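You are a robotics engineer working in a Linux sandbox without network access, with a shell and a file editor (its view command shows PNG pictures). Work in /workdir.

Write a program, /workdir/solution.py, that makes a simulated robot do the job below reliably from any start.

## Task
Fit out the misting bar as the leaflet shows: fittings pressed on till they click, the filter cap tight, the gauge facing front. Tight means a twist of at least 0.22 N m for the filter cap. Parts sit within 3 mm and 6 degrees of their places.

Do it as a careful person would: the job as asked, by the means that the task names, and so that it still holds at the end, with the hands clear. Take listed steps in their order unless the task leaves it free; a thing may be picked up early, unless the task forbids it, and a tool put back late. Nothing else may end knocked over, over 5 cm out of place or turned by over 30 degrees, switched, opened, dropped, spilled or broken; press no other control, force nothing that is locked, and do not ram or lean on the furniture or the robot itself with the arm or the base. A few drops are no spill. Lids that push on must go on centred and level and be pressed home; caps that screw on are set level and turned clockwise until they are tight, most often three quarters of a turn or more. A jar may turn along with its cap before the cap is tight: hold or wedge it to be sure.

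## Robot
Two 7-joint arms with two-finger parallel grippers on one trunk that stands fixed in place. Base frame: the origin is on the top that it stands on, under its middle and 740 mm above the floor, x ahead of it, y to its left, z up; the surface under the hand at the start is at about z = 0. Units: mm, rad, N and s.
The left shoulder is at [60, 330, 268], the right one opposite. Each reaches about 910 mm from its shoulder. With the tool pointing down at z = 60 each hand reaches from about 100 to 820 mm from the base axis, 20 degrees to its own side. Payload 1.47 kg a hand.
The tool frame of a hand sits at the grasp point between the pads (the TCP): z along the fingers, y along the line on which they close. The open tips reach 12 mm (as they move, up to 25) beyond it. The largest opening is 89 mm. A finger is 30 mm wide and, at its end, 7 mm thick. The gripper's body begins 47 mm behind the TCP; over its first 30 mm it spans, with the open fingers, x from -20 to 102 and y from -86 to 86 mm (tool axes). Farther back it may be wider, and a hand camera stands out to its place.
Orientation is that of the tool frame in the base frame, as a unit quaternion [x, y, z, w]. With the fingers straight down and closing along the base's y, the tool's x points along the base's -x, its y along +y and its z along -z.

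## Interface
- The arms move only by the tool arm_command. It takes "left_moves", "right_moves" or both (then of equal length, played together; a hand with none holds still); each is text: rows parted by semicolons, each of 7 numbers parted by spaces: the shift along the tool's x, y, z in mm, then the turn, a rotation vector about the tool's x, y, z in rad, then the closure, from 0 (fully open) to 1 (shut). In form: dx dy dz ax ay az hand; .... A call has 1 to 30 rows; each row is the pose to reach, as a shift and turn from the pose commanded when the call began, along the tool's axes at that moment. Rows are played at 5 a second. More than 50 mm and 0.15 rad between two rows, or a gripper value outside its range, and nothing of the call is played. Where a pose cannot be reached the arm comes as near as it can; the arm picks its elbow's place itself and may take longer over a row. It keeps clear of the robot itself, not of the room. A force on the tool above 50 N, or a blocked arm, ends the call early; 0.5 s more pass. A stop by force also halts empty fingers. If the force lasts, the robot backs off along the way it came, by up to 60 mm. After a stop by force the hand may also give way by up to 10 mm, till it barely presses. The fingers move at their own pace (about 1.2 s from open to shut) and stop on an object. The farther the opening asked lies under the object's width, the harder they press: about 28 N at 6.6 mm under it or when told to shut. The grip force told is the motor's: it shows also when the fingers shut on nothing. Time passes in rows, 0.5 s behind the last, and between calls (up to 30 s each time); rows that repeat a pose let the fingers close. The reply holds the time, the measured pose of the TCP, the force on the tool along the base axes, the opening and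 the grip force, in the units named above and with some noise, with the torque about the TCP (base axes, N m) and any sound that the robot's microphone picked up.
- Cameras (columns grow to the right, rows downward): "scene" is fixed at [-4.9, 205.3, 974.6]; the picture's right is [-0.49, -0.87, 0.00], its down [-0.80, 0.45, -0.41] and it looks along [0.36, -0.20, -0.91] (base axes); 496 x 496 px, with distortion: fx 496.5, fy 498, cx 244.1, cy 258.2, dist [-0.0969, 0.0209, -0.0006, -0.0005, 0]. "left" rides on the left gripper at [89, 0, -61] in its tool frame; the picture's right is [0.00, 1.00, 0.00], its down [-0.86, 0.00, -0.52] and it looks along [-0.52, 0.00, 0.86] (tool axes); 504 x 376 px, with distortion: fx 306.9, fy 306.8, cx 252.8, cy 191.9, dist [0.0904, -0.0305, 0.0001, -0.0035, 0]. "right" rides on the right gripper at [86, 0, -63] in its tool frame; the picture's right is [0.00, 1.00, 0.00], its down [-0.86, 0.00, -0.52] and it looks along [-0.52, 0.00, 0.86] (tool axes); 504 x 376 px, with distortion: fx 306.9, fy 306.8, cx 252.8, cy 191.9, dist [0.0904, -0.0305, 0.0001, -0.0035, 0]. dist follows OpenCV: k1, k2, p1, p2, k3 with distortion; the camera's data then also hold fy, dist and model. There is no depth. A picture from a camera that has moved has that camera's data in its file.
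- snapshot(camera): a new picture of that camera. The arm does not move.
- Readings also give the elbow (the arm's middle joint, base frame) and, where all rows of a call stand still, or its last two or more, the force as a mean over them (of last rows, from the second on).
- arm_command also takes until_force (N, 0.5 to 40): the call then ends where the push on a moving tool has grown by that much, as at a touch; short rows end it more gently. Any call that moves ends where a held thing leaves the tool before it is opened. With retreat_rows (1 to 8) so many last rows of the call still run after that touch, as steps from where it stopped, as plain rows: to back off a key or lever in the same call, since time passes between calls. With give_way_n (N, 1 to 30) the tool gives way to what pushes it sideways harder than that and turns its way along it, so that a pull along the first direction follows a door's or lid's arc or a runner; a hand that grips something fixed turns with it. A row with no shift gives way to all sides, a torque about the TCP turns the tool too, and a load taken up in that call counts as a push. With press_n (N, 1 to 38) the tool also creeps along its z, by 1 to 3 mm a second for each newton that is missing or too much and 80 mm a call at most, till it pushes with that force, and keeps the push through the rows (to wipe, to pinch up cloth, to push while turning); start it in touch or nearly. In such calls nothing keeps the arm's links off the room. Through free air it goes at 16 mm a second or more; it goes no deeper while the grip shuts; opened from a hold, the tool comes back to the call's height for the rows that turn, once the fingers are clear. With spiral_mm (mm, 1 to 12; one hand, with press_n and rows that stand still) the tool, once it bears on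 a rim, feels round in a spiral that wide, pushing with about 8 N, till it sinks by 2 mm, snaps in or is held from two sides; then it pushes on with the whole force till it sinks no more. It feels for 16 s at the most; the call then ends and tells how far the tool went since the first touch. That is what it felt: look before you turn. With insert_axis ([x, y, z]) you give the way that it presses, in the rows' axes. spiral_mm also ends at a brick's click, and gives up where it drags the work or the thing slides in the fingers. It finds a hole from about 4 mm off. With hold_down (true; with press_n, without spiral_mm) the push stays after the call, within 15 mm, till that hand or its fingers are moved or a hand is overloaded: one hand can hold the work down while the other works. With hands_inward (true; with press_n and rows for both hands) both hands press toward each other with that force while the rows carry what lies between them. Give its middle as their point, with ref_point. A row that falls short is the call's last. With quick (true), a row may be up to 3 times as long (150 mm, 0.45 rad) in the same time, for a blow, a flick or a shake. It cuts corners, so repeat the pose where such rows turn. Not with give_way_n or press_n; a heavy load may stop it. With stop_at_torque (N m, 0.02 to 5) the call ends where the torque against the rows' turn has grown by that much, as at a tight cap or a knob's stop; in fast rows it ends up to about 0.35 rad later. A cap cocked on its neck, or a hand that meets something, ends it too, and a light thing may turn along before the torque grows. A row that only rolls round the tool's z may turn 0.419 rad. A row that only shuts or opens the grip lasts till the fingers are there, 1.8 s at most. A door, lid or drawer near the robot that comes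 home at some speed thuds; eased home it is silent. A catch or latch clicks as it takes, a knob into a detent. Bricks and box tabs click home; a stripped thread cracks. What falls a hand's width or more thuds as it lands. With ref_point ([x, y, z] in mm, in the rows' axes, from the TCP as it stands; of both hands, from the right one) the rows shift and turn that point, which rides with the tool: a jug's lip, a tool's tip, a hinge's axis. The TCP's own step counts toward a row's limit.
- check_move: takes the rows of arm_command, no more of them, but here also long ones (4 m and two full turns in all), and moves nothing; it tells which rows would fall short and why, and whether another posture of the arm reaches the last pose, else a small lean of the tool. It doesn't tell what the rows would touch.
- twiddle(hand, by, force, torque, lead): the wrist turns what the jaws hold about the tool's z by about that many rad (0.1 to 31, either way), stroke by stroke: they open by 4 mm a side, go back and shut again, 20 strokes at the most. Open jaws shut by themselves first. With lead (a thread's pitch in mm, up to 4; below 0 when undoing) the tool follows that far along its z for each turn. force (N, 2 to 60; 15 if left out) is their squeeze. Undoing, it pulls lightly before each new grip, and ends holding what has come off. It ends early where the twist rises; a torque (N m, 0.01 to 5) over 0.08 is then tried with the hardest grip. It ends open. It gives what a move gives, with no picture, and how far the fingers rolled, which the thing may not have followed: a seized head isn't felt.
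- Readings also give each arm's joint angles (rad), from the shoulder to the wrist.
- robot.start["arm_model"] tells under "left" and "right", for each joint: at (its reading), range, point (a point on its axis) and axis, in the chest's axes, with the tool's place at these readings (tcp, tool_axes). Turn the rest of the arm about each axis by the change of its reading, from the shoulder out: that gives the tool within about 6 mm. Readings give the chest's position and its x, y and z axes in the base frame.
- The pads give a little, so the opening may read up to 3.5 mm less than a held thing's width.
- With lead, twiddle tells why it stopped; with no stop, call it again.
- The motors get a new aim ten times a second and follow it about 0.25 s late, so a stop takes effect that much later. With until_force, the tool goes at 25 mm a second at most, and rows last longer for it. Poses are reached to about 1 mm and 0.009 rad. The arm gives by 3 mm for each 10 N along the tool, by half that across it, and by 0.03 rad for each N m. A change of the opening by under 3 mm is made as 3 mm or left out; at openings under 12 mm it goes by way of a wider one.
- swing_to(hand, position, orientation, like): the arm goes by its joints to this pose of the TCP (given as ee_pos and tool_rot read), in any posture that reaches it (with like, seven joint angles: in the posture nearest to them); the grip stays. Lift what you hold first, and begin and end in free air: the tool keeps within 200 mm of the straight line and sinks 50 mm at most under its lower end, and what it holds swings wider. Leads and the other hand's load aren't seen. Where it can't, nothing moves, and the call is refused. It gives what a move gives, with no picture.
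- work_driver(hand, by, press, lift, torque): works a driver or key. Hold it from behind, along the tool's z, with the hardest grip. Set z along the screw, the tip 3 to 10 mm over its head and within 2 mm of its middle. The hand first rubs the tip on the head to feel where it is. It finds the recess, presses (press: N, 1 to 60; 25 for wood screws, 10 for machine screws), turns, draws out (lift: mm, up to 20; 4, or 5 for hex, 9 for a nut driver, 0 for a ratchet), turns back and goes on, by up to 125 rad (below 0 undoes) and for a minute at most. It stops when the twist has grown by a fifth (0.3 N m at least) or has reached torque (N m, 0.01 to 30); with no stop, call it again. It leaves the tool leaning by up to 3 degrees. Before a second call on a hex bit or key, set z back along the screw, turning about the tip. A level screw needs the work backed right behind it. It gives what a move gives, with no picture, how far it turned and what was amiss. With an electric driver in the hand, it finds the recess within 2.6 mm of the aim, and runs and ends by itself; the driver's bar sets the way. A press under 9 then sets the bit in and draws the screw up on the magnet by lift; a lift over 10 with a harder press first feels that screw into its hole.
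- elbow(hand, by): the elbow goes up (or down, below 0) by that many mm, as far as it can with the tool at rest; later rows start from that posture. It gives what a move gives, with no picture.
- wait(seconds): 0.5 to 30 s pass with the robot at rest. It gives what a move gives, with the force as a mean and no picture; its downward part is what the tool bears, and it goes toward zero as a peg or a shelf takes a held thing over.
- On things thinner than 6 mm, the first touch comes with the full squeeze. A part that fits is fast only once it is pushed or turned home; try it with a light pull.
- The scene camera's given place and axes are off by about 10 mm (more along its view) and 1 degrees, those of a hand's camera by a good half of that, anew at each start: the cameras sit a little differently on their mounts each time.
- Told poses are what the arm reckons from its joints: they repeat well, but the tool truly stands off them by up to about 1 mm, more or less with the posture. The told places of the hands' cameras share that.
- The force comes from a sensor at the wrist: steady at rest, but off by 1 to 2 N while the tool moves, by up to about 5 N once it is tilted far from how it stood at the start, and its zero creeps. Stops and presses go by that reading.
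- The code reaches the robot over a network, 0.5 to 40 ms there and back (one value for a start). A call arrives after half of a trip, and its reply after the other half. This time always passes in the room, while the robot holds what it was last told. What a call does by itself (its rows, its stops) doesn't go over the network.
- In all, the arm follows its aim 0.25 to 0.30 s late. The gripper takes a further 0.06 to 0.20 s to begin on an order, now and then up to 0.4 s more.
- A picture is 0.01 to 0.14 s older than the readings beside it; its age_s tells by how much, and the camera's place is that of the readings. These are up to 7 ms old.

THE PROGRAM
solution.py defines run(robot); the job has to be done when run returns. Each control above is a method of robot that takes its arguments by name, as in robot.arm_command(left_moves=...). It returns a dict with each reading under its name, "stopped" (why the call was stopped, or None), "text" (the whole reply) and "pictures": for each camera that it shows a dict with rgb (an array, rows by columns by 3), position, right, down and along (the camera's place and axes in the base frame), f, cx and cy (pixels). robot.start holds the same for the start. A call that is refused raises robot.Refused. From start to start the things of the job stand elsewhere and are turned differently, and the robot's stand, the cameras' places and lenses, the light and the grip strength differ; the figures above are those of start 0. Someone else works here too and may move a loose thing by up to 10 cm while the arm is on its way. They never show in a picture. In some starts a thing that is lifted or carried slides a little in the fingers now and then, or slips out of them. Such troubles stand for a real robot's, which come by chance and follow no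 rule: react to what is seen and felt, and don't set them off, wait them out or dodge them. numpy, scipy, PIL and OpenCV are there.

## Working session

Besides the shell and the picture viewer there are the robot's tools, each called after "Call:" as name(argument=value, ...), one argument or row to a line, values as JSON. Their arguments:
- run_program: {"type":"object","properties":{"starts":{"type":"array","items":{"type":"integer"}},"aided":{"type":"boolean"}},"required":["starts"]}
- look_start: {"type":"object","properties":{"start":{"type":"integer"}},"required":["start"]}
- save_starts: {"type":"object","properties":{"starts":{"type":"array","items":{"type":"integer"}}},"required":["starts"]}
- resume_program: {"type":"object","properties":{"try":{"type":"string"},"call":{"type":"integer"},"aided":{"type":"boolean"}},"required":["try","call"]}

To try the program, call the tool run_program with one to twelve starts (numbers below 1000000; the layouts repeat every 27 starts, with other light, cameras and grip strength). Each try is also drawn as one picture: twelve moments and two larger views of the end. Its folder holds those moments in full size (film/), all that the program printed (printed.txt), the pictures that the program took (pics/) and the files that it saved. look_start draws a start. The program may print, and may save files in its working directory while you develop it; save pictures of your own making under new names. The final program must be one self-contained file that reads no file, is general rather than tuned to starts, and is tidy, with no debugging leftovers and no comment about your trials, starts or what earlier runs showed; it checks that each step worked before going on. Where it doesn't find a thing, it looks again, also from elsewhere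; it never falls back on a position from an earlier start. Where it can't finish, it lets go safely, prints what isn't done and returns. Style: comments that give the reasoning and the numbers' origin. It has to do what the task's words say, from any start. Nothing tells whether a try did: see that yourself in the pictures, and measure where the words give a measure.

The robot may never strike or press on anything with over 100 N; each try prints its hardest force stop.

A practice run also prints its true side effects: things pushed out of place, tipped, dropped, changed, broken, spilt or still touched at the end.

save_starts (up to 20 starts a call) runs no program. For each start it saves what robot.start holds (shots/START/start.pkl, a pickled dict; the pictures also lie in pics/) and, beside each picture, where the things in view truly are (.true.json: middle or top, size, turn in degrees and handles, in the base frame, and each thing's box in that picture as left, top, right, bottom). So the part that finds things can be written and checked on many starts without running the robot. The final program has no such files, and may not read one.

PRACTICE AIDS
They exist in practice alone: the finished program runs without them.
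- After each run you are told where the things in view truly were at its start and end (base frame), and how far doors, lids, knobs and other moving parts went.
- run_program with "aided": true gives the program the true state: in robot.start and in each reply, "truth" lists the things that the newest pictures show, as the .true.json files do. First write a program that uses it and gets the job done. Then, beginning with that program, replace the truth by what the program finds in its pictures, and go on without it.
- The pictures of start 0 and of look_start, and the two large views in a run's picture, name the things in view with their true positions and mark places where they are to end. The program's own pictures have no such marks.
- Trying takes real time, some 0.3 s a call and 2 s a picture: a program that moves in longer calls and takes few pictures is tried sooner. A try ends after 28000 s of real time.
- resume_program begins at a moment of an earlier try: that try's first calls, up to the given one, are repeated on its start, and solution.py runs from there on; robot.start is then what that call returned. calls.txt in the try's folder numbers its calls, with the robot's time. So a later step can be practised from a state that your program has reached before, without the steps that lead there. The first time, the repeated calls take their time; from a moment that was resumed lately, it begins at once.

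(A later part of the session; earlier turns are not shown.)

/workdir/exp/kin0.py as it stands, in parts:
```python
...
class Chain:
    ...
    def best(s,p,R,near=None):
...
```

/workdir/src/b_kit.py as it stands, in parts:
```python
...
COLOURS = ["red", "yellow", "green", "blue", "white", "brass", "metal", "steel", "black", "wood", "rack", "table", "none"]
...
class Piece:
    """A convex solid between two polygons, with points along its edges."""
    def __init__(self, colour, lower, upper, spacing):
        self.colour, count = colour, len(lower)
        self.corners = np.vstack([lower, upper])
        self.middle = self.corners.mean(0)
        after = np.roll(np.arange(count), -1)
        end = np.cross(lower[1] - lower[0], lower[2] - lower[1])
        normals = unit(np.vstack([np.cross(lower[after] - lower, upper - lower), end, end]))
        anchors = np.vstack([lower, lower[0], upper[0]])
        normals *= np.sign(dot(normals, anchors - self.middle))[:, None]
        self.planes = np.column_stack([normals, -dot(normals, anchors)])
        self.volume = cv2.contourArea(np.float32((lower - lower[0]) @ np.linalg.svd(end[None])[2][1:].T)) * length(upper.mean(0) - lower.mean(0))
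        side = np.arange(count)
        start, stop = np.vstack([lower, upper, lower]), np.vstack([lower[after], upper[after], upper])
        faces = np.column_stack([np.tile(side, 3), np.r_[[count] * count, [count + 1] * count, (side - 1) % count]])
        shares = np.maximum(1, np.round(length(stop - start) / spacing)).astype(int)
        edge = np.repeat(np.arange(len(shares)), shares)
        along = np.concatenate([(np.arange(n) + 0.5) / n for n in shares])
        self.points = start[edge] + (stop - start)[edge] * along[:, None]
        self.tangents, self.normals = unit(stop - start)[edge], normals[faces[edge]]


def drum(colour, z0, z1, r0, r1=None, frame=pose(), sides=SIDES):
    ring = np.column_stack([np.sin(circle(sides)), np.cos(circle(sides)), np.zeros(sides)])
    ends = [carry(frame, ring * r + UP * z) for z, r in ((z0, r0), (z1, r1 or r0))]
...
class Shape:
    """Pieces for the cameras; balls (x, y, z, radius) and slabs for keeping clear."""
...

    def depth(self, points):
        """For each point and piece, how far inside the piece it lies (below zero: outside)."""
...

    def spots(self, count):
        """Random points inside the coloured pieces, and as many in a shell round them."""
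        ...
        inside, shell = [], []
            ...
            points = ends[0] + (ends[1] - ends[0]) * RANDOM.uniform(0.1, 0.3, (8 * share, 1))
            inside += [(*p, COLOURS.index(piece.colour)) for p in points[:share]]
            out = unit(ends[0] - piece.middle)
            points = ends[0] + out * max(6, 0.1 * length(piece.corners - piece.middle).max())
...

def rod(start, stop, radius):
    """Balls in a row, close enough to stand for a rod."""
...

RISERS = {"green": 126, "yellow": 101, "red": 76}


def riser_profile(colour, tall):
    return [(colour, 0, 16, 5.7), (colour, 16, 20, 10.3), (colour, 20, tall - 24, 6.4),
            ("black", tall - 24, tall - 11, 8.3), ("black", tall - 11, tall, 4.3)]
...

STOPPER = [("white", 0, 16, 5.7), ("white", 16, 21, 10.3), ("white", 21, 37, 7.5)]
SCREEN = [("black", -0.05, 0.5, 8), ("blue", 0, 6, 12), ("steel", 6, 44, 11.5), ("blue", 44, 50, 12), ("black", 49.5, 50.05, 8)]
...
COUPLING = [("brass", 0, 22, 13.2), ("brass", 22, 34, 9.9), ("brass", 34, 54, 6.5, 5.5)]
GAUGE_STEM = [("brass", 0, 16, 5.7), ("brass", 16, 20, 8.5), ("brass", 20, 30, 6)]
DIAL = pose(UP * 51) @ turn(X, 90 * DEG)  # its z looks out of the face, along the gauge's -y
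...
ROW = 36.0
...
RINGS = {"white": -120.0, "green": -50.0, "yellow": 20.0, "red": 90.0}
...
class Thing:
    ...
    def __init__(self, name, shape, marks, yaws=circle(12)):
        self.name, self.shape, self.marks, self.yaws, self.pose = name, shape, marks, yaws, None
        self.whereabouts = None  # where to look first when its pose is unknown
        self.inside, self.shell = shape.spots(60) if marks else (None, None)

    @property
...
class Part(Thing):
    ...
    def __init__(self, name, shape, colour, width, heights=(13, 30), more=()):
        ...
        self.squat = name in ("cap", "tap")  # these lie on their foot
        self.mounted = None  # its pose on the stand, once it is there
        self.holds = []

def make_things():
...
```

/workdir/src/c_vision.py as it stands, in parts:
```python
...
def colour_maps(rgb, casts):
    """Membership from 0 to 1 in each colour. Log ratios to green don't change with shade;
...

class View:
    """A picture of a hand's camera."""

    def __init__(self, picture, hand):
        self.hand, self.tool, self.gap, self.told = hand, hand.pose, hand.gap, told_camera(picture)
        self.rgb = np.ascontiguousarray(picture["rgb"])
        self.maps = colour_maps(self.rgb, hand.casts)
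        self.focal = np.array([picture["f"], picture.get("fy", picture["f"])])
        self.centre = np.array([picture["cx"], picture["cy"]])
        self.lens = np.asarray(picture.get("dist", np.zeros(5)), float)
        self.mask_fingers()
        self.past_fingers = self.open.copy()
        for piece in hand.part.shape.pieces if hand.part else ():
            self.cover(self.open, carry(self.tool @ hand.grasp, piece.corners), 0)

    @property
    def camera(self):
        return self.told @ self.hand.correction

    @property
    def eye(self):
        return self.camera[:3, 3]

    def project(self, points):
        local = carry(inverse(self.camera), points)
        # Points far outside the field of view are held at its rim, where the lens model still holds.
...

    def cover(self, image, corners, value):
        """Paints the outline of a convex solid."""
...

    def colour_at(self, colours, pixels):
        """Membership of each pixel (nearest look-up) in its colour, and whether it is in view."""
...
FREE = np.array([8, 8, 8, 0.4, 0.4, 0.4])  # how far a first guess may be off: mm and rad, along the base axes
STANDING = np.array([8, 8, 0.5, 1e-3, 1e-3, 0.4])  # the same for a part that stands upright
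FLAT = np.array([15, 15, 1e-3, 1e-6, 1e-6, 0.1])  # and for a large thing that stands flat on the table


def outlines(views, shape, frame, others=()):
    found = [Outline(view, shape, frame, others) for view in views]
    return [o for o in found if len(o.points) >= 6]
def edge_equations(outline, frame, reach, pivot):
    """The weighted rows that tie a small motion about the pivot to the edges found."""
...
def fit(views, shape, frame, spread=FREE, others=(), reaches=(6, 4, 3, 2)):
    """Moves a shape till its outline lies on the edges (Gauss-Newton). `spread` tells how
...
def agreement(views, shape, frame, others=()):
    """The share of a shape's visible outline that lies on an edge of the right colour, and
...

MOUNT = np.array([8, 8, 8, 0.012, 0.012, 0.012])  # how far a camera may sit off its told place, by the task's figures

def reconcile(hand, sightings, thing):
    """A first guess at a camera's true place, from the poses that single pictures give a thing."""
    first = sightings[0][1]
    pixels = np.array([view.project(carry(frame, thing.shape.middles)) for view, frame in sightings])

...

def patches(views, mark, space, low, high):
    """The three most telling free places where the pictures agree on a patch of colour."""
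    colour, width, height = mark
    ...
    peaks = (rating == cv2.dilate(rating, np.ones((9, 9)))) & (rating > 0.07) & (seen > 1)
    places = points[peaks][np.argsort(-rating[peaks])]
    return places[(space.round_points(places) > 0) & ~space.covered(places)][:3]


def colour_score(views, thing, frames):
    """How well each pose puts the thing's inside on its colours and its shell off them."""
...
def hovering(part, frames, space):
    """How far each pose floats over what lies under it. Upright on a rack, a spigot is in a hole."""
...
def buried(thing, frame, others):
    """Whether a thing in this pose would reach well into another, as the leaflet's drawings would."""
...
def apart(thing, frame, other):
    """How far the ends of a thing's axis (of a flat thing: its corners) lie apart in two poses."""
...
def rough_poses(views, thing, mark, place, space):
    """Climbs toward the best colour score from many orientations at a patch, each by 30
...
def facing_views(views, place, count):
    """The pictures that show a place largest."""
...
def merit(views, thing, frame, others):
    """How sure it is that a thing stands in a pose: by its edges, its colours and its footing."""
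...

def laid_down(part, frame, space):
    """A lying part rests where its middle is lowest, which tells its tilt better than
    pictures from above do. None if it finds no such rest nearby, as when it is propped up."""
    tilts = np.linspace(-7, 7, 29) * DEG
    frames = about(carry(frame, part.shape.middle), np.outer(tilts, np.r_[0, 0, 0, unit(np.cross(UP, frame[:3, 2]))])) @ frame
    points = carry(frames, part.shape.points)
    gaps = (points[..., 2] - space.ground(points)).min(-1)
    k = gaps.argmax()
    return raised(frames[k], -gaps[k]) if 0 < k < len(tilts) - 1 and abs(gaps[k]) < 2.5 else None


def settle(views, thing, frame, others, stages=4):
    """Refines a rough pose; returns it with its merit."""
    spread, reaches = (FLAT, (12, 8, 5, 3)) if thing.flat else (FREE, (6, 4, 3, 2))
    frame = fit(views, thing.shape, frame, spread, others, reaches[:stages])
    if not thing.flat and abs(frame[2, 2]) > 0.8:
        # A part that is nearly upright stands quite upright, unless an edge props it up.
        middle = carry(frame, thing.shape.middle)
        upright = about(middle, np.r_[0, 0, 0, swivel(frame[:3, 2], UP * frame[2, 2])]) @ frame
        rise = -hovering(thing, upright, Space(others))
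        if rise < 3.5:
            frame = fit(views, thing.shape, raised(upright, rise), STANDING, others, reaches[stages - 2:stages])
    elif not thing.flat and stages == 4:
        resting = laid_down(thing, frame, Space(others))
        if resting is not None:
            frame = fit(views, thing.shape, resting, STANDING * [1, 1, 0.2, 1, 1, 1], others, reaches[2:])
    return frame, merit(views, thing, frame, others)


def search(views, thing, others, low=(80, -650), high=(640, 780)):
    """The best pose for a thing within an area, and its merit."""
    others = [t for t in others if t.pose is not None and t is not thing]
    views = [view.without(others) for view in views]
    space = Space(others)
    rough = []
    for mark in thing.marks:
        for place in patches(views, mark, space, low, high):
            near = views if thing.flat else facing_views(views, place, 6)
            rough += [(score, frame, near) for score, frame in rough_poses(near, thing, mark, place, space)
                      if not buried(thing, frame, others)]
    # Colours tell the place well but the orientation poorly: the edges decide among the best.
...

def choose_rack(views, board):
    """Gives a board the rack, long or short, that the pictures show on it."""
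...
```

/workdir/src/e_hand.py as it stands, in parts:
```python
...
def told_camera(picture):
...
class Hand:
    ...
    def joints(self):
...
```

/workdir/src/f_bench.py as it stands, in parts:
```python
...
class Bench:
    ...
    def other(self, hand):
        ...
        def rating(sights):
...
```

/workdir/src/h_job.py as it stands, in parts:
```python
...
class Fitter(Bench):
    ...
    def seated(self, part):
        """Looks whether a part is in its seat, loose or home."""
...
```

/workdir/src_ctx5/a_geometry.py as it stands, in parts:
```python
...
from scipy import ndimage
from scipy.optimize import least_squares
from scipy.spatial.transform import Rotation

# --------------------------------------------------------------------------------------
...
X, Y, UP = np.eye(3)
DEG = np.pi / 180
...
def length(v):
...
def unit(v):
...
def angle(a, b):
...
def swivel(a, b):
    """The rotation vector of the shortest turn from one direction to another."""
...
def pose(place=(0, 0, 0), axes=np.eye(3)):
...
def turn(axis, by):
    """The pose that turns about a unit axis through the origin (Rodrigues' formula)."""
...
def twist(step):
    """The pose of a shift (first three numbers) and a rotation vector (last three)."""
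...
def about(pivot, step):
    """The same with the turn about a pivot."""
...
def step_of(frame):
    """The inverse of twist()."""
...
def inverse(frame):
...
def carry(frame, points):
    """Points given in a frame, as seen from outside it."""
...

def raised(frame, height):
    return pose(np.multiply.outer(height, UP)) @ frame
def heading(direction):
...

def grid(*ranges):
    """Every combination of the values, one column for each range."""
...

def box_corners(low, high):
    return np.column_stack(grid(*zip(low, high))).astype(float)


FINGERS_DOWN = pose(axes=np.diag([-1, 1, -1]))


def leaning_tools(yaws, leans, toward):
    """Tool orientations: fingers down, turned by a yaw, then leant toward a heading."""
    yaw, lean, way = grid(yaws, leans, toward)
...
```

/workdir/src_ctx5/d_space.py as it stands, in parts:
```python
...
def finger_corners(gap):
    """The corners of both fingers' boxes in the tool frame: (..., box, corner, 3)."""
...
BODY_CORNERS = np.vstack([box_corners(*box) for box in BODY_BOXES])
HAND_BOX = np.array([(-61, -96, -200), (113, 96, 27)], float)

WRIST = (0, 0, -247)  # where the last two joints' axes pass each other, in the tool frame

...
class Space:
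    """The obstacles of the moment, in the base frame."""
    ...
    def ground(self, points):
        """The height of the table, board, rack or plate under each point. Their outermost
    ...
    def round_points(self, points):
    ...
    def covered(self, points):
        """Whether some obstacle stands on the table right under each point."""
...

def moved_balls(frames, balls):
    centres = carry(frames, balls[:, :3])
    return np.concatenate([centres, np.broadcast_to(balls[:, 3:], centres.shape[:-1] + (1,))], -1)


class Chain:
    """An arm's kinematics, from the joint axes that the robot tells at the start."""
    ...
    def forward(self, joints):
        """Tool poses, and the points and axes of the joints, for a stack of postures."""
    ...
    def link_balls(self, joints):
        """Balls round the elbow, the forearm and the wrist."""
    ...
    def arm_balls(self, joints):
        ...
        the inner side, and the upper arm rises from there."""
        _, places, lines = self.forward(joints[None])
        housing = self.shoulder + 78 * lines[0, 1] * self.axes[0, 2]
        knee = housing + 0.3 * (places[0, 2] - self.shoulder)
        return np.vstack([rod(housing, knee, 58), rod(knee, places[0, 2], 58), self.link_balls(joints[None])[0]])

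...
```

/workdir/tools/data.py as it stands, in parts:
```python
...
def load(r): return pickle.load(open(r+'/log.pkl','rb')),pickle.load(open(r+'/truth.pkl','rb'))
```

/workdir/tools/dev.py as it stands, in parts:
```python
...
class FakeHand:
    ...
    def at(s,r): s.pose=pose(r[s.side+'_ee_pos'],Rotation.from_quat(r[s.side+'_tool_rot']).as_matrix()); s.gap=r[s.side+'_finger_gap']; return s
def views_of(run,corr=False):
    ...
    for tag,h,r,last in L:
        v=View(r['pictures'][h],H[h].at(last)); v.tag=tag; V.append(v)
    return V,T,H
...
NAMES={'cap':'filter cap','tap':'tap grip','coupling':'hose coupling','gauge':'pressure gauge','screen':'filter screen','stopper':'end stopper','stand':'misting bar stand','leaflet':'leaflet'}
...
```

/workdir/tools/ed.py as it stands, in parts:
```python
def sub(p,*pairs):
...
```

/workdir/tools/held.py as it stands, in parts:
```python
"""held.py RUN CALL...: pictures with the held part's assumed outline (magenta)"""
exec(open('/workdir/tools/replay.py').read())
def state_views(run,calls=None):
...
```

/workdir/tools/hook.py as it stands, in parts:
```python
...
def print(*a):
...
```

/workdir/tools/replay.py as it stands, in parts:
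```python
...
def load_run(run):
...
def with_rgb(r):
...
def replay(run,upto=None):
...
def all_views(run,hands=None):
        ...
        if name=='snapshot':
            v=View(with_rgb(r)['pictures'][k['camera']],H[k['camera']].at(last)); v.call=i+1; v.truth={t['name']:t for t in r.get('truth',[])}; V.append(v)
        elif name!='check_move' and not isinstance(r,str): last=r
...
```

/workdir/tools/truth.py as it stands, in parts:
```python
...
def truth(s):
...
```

View /workdir/start0/pics/000_scene.png

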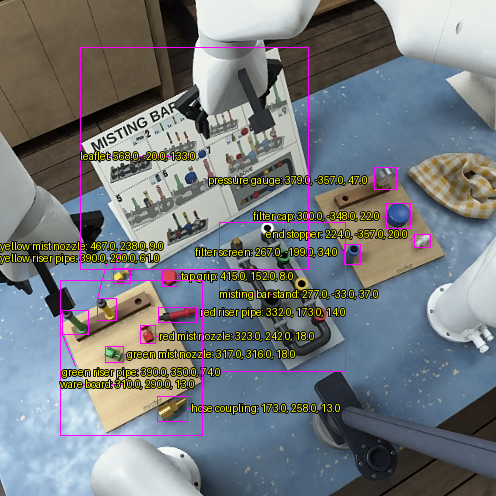

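```bash
cd /workdir; cp -r src src_ctx7
cat > /tmp/e1.py <<'E'
exec(open('tools/ed.py').read())
sub('a_geometry.py',
("from scipy.optimize import least_squares\n","from scipy.optimize import least_squares\nfrom scipy.spatial import ConvexHull\n"),
('''def raised(frame, height):''','''def blend(frame, other, share):
    """The pose that share of the way from one to another."""
    return frame @ twist(share * step_of(inverse(frame) @ other))


def raised(frame, height):'''),
('''def box_corners(low, high):
    return np.column_stack(grid(*zip(low, high))).astype(float)
''','''def box_corners(low, high):
    return np.column_stack(grid(*zip(low, high))).astype(float)


def moved_balls(frames, balls):
    """Balls (x, y, z, radius) given in a frame, as seen from outside it."""
    centres = carry(frames, balls[:, :3])
    return np.concatenate([centres, np.broadcast_to(balls[:, 3:], centres.shape[:-1] + (1,))], -1)
'''))
sub('d_space.py',('''def moved_balls(frames, balls):
    centres = carry(frames, balls[:, :3])
    return np.concatenate([centres, np.broadcast_to(balls[:, 3:], centres.shape[:-1] + (1,))], -1)


''',''))
sub('b_kit.py',
("        self.colour, count = colour, len(lower)\n","        self.colour, self.spacing, count = colour, spacing, len(lower)\n"),
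('''        self.tangents, self.normals = unit(stop - start)[edge], normals[faces[edge]]
''','''        self.tangents, self.normals = unit(stop - start)[edge], normals[faces[edge]]

    def moved(self, frame):
        return Piece(self.colour, *np.split(carry(frame, self.corners), 2), self.spacing)
'''),
('''    def depth(self, points):''','''    def joined(self, other, frame):
        """This shape with another one fixed to it in a pose."""
        return Shape(self.pieces + [p.moved(frame) for p in other.pieces], [*self.balls, *moved_balls(frame, other.balls)], self.slabs)

    def rests(self):
        """The directions that point down when the shape rests on a level surface: those in
        which its centre of mass lies over a face of its hull. Spigots are thin-walled."""
        masses = [p.volume * (0.5 if np.isclose(p.corners[:, 0].max(), SPIGOT_RADIUS) else 1) for p in self.pieces]
        centre, planes = np.average(self.middles, 0, masses), ConvexHull(self.corners).equations
        feet = centre - planes[:, :3] * (planes @ np.r_[centre, 1])[:, None]
        return planes[(feet @ planes[:, :3].T + planes[:, 3]).max(1) < 1e-3, :3]

    def depth(self, points):'''),
('''            inside += [(*p, COLOURS.index(piece.colour)) for p in points[:share]]
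''','''            inside += [(*p, COLOURS.index(piece.colour)) for p in points[(self.depth(points) > 0.1).sum(1) < 2][:share]]
'''),
('''RISERS = {"green": 126, "yellow": 101, "red": 76}
''','''RISERS = {"green": 126, "yellow": 101, "red": 76}
SPIGOT_RADIUS = 5.7
'''),
("(colour, 0, 16, 5.7)","(colour, 0, 16, SPIGOT_RADIUS)"),('("white", 0, 16, 5.7)','("white", 0, 16, SPIGOT_RADIUS)'),('("brass", 0, 16, 5.7)','("brass", 0, 16, SPIGOT_RADIUS)'),
('''        self.name, self.shape, self.marks, self.yaws, self.pose = name, shape, marks, yaws, None
        self.whereabouts = None  # where to look first when its pose is unknown
        self.inside, self.shell = shape.spots(60) if marks else (None, None)
''','''        self.name, self.marks, self.yaws, self.pose = name, marks, yaws, None
        self.whereabouts = None  # where to look first when its pose is unknown
        self.reshape(shape)

    def reshape(self, shape):
        self.shape = shape
        self.inside, self.shell = shape.spots(60) if self.marks else (None, None)
'''),
('''        self.mounted = None  # its pose on the stand, once it is there
''','''        self.rests = shape.rests()
        self.mounted = None  # its pose on the stand, while it is there but not yet fast
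'''))
E
python3 /tmp/e1.py; cat tools/truth.py; cat > /tmp/t1.py <<'E'
exec(open('/workdir/tools/dev.py').read())
from truth import truth
stand,boards,leaflet,parts=make_things()
for p in parts:
    print(p.name, sorted(set(np.round(angle(-p.rests,UP)/DEG).astype(int).tolist())), 'true:', sorted(int(truth(n)[NAMES[p.name]].get('tilt',0)) for n in range(27) if NAMES[p.name] in truth(n)))
E
python3 /tmp/t1.py
```

```text
import json,glob
def truth(s):
    T={}
    for c in ('scene','left','right'):
        for t in json.load(open(f'shots/{s}/pics/000_{c}.true.json'))['things']:
            n=t['name']
            if n=='ware board': n+=' L' if t['centre'][1]>0 else ' R'
            T[n]=t
    return T
if __name__=='__main__':
    names=sorted({n for s in range(27) for n in truth(s)})
    for n in names:
        print('==',n)
        out=[]
        for s in list(range(29)):
            t=truth(s).get(n)
            if t: out.append(f"{s}:({t['centre'][0]:.0f},{t['centre'][1]:.0f},{t['centre'][2]:.0f}) y{t.get('yaw',0):.0f} t{t.get('tilt')}"+''.join(f' {k}={v}' for k,v in t.items() if k not in('name','centre','size','yaw','tilt','foot_top_z','box')))
        print({tuple(truth(s)[n].get('size',[])) for s in range(27) if n in truth(s)})
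        print('; '.join(out))
green riser [0, 91, 180] true: [0, 0, 0, 0, 0, 0, 0, 0, 0, 0, 0, 0, 0, 0, 0, 0, 0, 0, 0, 0, 0, 0, 0, 0, 0, 0, 0]
yellow riser [0, 92, 180] true: [0, 0, 0, 0, 0, 0, 0, 0, 0, 0, 0, 0, 0, 0, 0, 0, 0, 0, 0, 0, 0, 0, 0, 0, 0, 0, 0]
red riser [0, 93, 180] true: [79, 84, 92, 92, 92, 92, 92, 92, 92, 92, 92, 92, 92, 92, 92, 92, 92, 92, 92, 92, 93, 93, 93, 93, 97, 104]
cap [0, 90, 180] true: [0, 0, 0, 0, 0, 0, 0, 0, 0, 0, 0, 0, 0, 0, 0, 0, 0, 0, 0, 0, 0, 0, 0, 0, 0]
tap [0, 90, 180] true: [0, 0, 0, 0, 0, 0, 0, 0, 0, 0, 0, 0, 0, 0, 0, 0, 0, 0, 22, 26, 28, 29, 30, 30]
coupling [0, 90, 103, 180] true: [0, 77, 78, 87, 90, 90, 90, 90, 90, 90, 90, 90, 90, 90, 90, 90, 90, 90, 90, 90, 90, 90, 90, 90]
gauge [0, 72, 90, 127, 128, 142, 143, 157, 158, 172, 173] true: [0, 0, 0, 0, 0, 0, 0, 0, 0, 0, 0, 0, 0, 78, 78, 78, 81, 90, 90, 90, 90, 90, 90, 94, 97, 103, 106]
screen [0, 90, 180] true: [0, 0, 0, 0, 0, 0, 0, 0, 0, 0, 0, 0, 0, 0, 0, 0, 0, 0, 0, 90, 90, 90, 90, 90, 90]
green nozzle [0, 91, 180] true: [73, 90, 90, 90, 90, 90, 90, 90, 90, 90, 91, 91, 91, 91, 91, 91, 91, 91, 91, 91, 91, 91, 108, 109, 110, 128]
yellow nozzle [0, 91, 180] true: [72, 90, 90, 90, 90, 91, 91, 91, 91, 91, 91, 91, 91, 91, 91, 91, 91, 91, 91, 91, 91, 91, 91, 91, 91, 112]
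red nozzle [0, 91, 180] true: [0, 72, 90, 90, 90, 90, 90, 90, 90, 90, 90, 91, 91, 91, 91, 91, 91, 91, 91, 91, 91, 91, 91, 91, 115, 128, 128]
stopper [0, 100, 180] true: [99, 99, 99, 99, 99, 99, 99, 99, 99, 99, 99, 99, 99, 99, 99, 99, 99, 99, 99, 99, 99, 99, 99, 99]
```

```bash
cd /workdir; cat > /tmp/e2.py <<'E'
exec(open('tools/ed.py').read())
sub('c_vision.py',
(('class View:','    @property\n    def camera'),'''class View:
    """A picture of a hand's camera, taken while that hand or the other one is the `worker`.
    `open` marks the pixels that no hand or load hides, `past_fingers` those that may show the load."""

    def __init__(self, picture, hand, worker):
        self.hand, self.tool, self.told = hand, worker.pose, told_camera(picture)
        self.rgb = np.ascontiguousarray(picture["rgb"])
        self.maps = colour_maps(self.rgb, hand.casts)
        self.focal = np.array([picture["f"], picture.get("fy", picture["f"])])
        self.centre = np.array([picture["cx"], picture["cy"]])
        self.lens = np.asarray(picture.get("dist", np.zeros(5)), float)
        self.open = np.zeros(self.rgb.shape[:2], np.uint8)
        self.open[2:-2, 2:-2] = 255
        # More is left out round the fingers while the camera's place on the hand is still uncertain.
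        for corners in finger_corners(hand.gap)[[0, 1, 2, 4, 5, 6]]:
            self.cover(self.open, carry(hand.pose, swollen(corners, 0 if hand.calibrated else 9)))
        self.past_fingers = self.open.copy()
        near_side = np.sign(carry(inverse(self.tool), self.eye)[1])
        for corners in hand_corners(worker.gap) if worker is not hand else ():
            for image in [self.open] + [self.past_fingers] * int(near_side * corners[:, 1].mean() > -1):
                self.cover(image, carry(self.tool, swollen(corners, 1)))
        for piece in worker.part.shape.pieces if worker.part else ():
            self.cover(self.open, carry(self.tool @ worker.grasp, swollen(piece.corners, 2)))

'''),
(('    def cover(self, image','    def colour_at'),'''    def cover(self, image, corners):
        """Blanks the outline of a convex solid."""
        if carry(inverse(self.camera), corners)[:, 2].min() > 5:
            cv2.fillConvexPoly(image, cv2.convexHull(np.int32(np.round(self.project(corners)))), 0)

    def without(self, others):
        """This view, less the pixels that things other than boards and plates account for."""
        view = copy.copy(self)
        view.open = self.open.copy()
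        for other in others:
            for piece in other.shape.pieces[len(other.shape.slabs) * (other.name != "leaflet"):]:
                self.cover(view.open, carry(other.pose, piece.corners))
        return view

    def of_load(self, part, stand, others):
        """This view in the worker's tool frame, for the part that it holds; None if the stand
        doesn't show. The camera is put where the stand in this very picture says it is, which
        takes out the errors of both arms. Whatever else has the part's colour is left out."""
        seen = fit([self], stand.shape, stand.pose, SIGHTED, others)
        if agreement([self], stand.shape, seen, others)[0] < MATCHED:
            return None
        view, alike = copy.copy(self), set(part.shape.colours) - {"black", "none"}
        view.open, view.told = self.past_fingers.copy(), stand.pose @ inverse(seen) @ self.told
        for other in (stand, *others):
            for piece in (piece for piece in other.shape.pieces if piece.colour in alike):
                view.cover(view.open, carry(other.pose, swollen(piece.corners, 1.5)))
        view.told = inverse(self.tool) @ view.told
        return view

'''),
('''FLAT = np.array([15, 15, 1e-3, 1e-6, 1e-6, 0.1])  # and for a large thing that stands flat on the table
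''','''FLAT = np.array([15, 15, 1e-3, 1e-6, 1e-6, 0.1])  # and for a large thing that stands flat on the table
SIGHTED = np.array([2, 2, 1, 0.003, 0.003, 0.006])  # how far a known thing may seem off through an arm's own errors
IN_HAND = np.array([3, 1.2, 3, 0.04, 0.1, 0.04])  # a part between the pads, along the tool's axes
MATCHED = 0.24  # the least agreement of a thing that is there; an empty place matches about 0.1 by chance
'''),
('''def patches(views, mark, space, low, high):
    """The three most telling free places where the pictures agree on a patch of colour."""''',
'''def patches(views, mark, low, high):
    """The places where the pictures agree on a patch of colour, the most telling first."""'''),
('''    places = points[peaks][np.argsort(-rating[peaks])]
    return places[(space.round_points(places) > 0) & ~space.covered(places)][:3]
''','''    return points[peaks][np.argsort(-rating[peaks])]


def sight_stand(view, stand):
    """The stand's pose by one picture of a camera that is not yet calibrated, and its agreement.
    The three coloured rings stand evenly in a row; the fit may also move it up, down and askew."""
    found = [patches([view], (colour, 22, 50), *TABLE)[:8] for colour in RISERS]
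    green, yellow, red = (places[k] for places, k in zip(found, grid(*[np.arange(len(places)) for places in found])))
    misfit = length(green + red - 2 * yellow) + 0.5 * np.abs(length(red - green) - RINGS["red"] + RINGS["green"])
    frames = [pose(yellow[k] * [1, 1, 0]) @ turn(UP, heading(red[k] - green[k])) @ pose((-RINGS["yellow"], -ROW, 0))
              for k in np.argsort(misfit)[:3] if misfit[k] < 25]
    frames = [fit([view], stand.shape, frame, FLAT + [0, 0, 10, 0.012, 0.012, 0], (), (12, 8, 5, 3, 2)) for frame in frames]
    return max(((frame, agreement([view], stand.shape, frame)[0]) for frame in frames), key=lambda f: f[1], default=(None, 0))
'''),
('''MOUNT = np.array(''','''TABLE = (80, -650), (640, 780)  # the corners of the area in which the job's things may be
MOUNT = np.array('''),
('''    first = sightings[0][1]
''','''    first = levelled(sightings[0][1])
'''),
(('def laid_down(','def choose_rack('),'''def laid_down(part, frame, space):
    """The nearest pose in which a part rests on what lies under it, which tells its tilt
    better than pictures from above do. None if there is none, as when an edge props it up."""
    downs = part.rests @ frame[:3, :3].T
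    down, middle = downs[downs[:, 2].argmin()], carry(frame, part.shape.middle)
    frame = about(middle, np.r_[0, 0, 0, swivel(down, -UP)]) @ frame
    height = hovering(part, frame, space)
    level = space.ground(carry(frame, part.shape.corners)).max() == space.ground(middle)
    return raised(frame, -height) if level and abs(height) < 5 and angle(down, -UP) < 30 * DEG else None


def settle(views, thing, frame, others, stages=4):
    """Refines a rough pose; returns it with its merit."""
    spread, reaches = (FLAT, (12, 8, 5, 3)) if thing.flat else (FREE, (6, 4, 3, 2))
    frame = fit(views, thing.shape, frame, spread, others, reaches[:stages])
    score = merit(views, thing, frame, others)
    resting = None if thing.flat else laid_down(thing, frame, Space(others))
    if resting is not None:
        resting = fit(views, thing.shape, resting, RESTING, others, reaches[stages - 2:stages])
        rested = merit(views, thing, resting, others)
        if rested > score - 0.08:  # a free fit always does a little better
            return resting, rested
    return frame, score


def search(views, thing, others, low=TABLE[0], high=TABLE[1]):
    """The best pose for a thing within an area, and its merit."""
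    others = [t for t in others if t.pose is not None and t is not thing]
    views = [view.without(others) for view in views]
    space = Space(others)
    rough = []
    for mark in thing.marks:
        places = patches(views, mark, low, high)
        for place in places[(space.round_points(places) > 0) & ~space.covered(places)][:3]:
            near = views if thing.flat else facing_views(views, place, 6)
            rough += [(score, frame, near) for score, frame in rough_poses(near, thing, mark, place, space)
                      if not buried(thing, frame, others)]
    # Colours tell the place well but the orientation poorly: the edges decide among the best.
    distinct = []
    for score, frame, near in sorted(rough, key=lambda r: -r[0]):
        if len(distinct) < 12 and all(apart(thing, frame, other) > 8 for other, _ in distinct):
            distinct.append((frame, near))
    tried = sorted(((*settle(near, thing, frame, others, 2), near) for frame, near in distinct), key=lambda t: -t[1])
    return max((settle(near, thing, frame, others) for frame, _, near in tried[:3]), key=lambda f: f[1], default=(None, 0))


def locate_load(views, part, grasp):
    """Where a held part is in the tool's frame, and its agreement. Besides the grasp given,
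    the best of many slides and swivels along the pads are tried."""
    x, z, tilt = grid(np.arange(-12, 13, 3), np.arange(-12, 13, 3), np.arange(-40, 41, 10) * DEG)
    starts = about((0, 0, 18), np.column_stack([x, 0 * x, z, 0 * x, tilt, 0 * x])) @ grasp
    frames = [fit(views, part.shape, start, IN_HAND) for start in (grasp, *starts[np.argsort(-colour_score(views, part, starts))[:4]])]
    scores = [agreement(views, part.shape, frame)[0] - 0.004 * apart(part, frame, grasp) for frame in frames]
    return frames[np.argmax(scores)], max(scores)


def doubt(views, shape, frame):
    """How far across its axis a held part's foot may be off, by the edges found: one sigma, in mm."""
    rows = np.vstack([np.diag(1 / IN_HAND), *(edge_equations(o, frame, 2, frame[:3, 3])[0] for o in outlines(views, shape, frame))])
    across = frame[:3, :2]
    return np.sqrt(np.linalg.eigvalsh(across.T @ np.linalg.inv(rows.T @ rows)[:3, :3] @ across)[-1])


'''),
("STANDING = np.array([8, 8, 0.5, 1e-3, 1e-3, 0.4])  # the same for a part that stands upright","RESTING = np.array([8, 8, 0.2, 1e-3, 1e-3, 0.4])  # the same for a part that rests on a level surface"),
)
sub('a_geometry.py',
('''def grid(*ranges):''','''def levelled(frame):
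    """The nearest pose that stands flat on the table."""
    return pose(frame[:3, 3] * [1, 1, 0]) @ turn(UP, heading(frame[:3, 0]))


def grid(*ranges):'''),
('''def moved_balls(''','''def swollen(corners, by):
    """The corners of a convex solid, moved out from its middle."""
    return corners + 1.5 * by * unit(corners - corners.mean(0))


def moved_balls('''))
sub('d_space.py',
('''HAND_BOX = np''','''HAND_BALLS = np.array(rod((0, 0, -150), (0, 0, -90), 64) + rod((0, -62, -45), (0, 62, -45), 36) + rod((0, -35, 0), (0, 35, 0), 28)
                      + rod((50, 0, -105), (92, 0, -80), 30))  # the same more roughly, for the other arm
HAND_BOX = np'''),
('''WRIST = (0, 0, -247)''','''
def hand_corners(gap):
    return np.concatenate([finger_corners(gap), BODY_CORNERS.reshape(-1, 8, 3)])


WRIST = (0, 0, -247)'''),
('''        _, places, lines = self.forward(joints[None])
        housing''','''        tools, places, lines = self.forward(joints[None])
        housing'''),
("rod(knee, places[0, 2], 58), self.link_balls(joints[None])[0]])","rod(knee, places[0, 2], 58), self.link_balls(joints[None])[0], moved_balls(tools[0], HAND_BALLS)])"))
E
python3 /tmp/e2.py
python3 - <<'E'
exec(open('/workdir/tools/ed.py').read())
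sub('/workdir/tools/dev.py',("v=View(r['pictures'][h],H[h].at(last))","v=View(r['pictures'][h],H[h].at(last),H[h])"))
sub('/workdir/tools/replay.py',("H[k['camera']].at(last)); v.call","H[k['camera']].at(last),H[k['camera']]); v.call"))
E
cat > /tmp/t2.py <<'E'
exec(open('/workdir/tools/replay.py').read())
runs=sorted(glob.glob('/workdir/runs/024_*'))
for run in runs[int(sys.argv[1])::2]:
    start,log=load_run(run)
    H={s:FakeHand(s) for s in('left','right')}; last=start; n=0; out=[]
    stand=make_things()[0]; t0=time.time()
    T=None
    for name,k,r in log:
        if name=='snapshot':
            n+=1
            if n>20: break
            v=View(with_rgb(r)['pictures'][k['camera']],H[k['camera']].at(last),H[k['camera']])
            tr={t['name']:t for t in r.get('truth',[])}.get('misting bar stand')
            f,a=sight_stand(v,stand)
            e='-' if f is None or tr is None else f"{length(f[:2,3]-tr['centre'][:2]):.0f}/{f[2,3]:.0f}"
            out.append(f"{k['camera'][0]}{a:.2f}:{e}")
        elif name!='check_move' and not isinstance(r,str): last=r
    print(run[-11:],f'{time.time()-t0:.0f}s',' '.join(out))
E
cat tools/par.sh; (python3 /tmp/t2.py 0 & python3 /tmp/t2.py 1; wait)
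```

```text
#!/bin/bash
export OMP_NUM_THREADS=1 OPENBLAS_NUM_THREADS=1
f=$1; shift
python3 $f 0 "$@" > /tmp/o0 2>&1 & python3 $f 1 "$@" > /tmp/o1 2>&1; wait; cat /tmp/o0 /tmp/o1
/024_start0 1s r0.00:- r0.00:- r0.59:3/-4 l0.00:- l0.00:- l0.69:8/5 l0.63:10/5 l0.66:10/1 l0.64:9/-2 l0.68:8/-1 l0.66:9/2 l0.00:- l0.53:9/3 l0.00:- l0.00:- r0.61:1/-4 r0.68:1/-4 r0.70:3/-3 r0.68:2/-3 r0.68:3/-3
024_start12 1s r0.00:- r0.00:- r0.66:9/5 l0.00:- l0.00:- l0.70:4/-1 l0.61:5/-1 l0.72:4/-3 l0.71:6/1 l0.12:28/21 l0.71:5/2 l0.00:- l0.44:6/0 l0.58:6/3 l0.00:- r0.63:9/5 r0.62:6/8 r0.70:3/9 r0.68:7/7 r0.72:7/7
024_start24 1s r0.00:- r0.00:- r0.68:4/4 l0.00:- l0.00:- l0.68:3/15 l0.63:6/13 l0.71:10/10 l0.72:12/9 l0.53:12/9 l0.67:11/8 l0.64:5/14 l0.70:10/9 l0.68:6/13 l0.71:11/9 l0.70:12/7 l0.65:12/8 l0.60:8/11 l0.63:6/13 l0.70:11/9
/024_start6 1s r0.00:- r0.00:- r0.66:6/9 l0.00:- l0.69:8/-1 l0.73:7/-1 l0.63:6/1 l0.73:6/-4 l0.73:7/-1 l0.29:9/-2 l0.68:5/-2 l0.00:- l0.59:7/-6 l0.60:10/-3 l0.13:360/-37 r0.62:8/11 r0.66:8/11 r0.62:6/12 r0.68:11/9 r0.70:11/8
/024_start1 1s r0.00:- r0.00:- r0.63:5/4 l0.00:- l0.00:- l0.71:3/3 l0.59:4/2 l0.73:4/0 l0.73:4/-1 l0.67:4/-1 l0.62:3/-0 l0.00:- l0.53:4/-1 l0.00:- l0.00:- r0.59:5/5 r0.64:1/6 r0.62:1/8 r0.73:2/7 r0.73:3/7
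024_start13 1s r0.00:- r0.00:- r0.68:2/3 l0.00:- l0.00:- l0.67:3/5 l0.64:4/5 l0.71:6/2 l0.66:3/4 l0.60:4/4 l0.73:6/2 l0.00:- l0.00:- l0.53:4/6 l0.00:- r0.65:3/4 r0.66:3/3 r0.72:4/4 r0.67:2/4 r0.73:4/3
/024_start3 1s r0.00:- r0.00:- r0.63:12/2 l0.00:- l0.54:6/11 l0.66:5/10 l0.61:6/11 l0.68:11/7 l0.69:7/11 l0.68:12/6 l0.70:8/9 l0.55:3/12 l0.66:7/7 l0.60:2/12 l0.71:6/10 l0.65:7/9 l0.66:10/7 l0.64:10/6 l0.60:7/12 l0.63:11/7
/024_start9 1s r0.00:- r0.69:8/1 r0.70:9/-0 l0.00:- l0.00:- l0.61:8/-4 l0.63:9/3 l0.75:9/-1 l0.74:10/4 l0.73:10/4 l0.63:8/2 l0.00:- l0.00:- l0.59:12/-4 l0.53:16/5 r0.67:7/3 r0.68:9/-1 r0.61:8/-2 r0.73:8/-3 r0.74:7/-4
```

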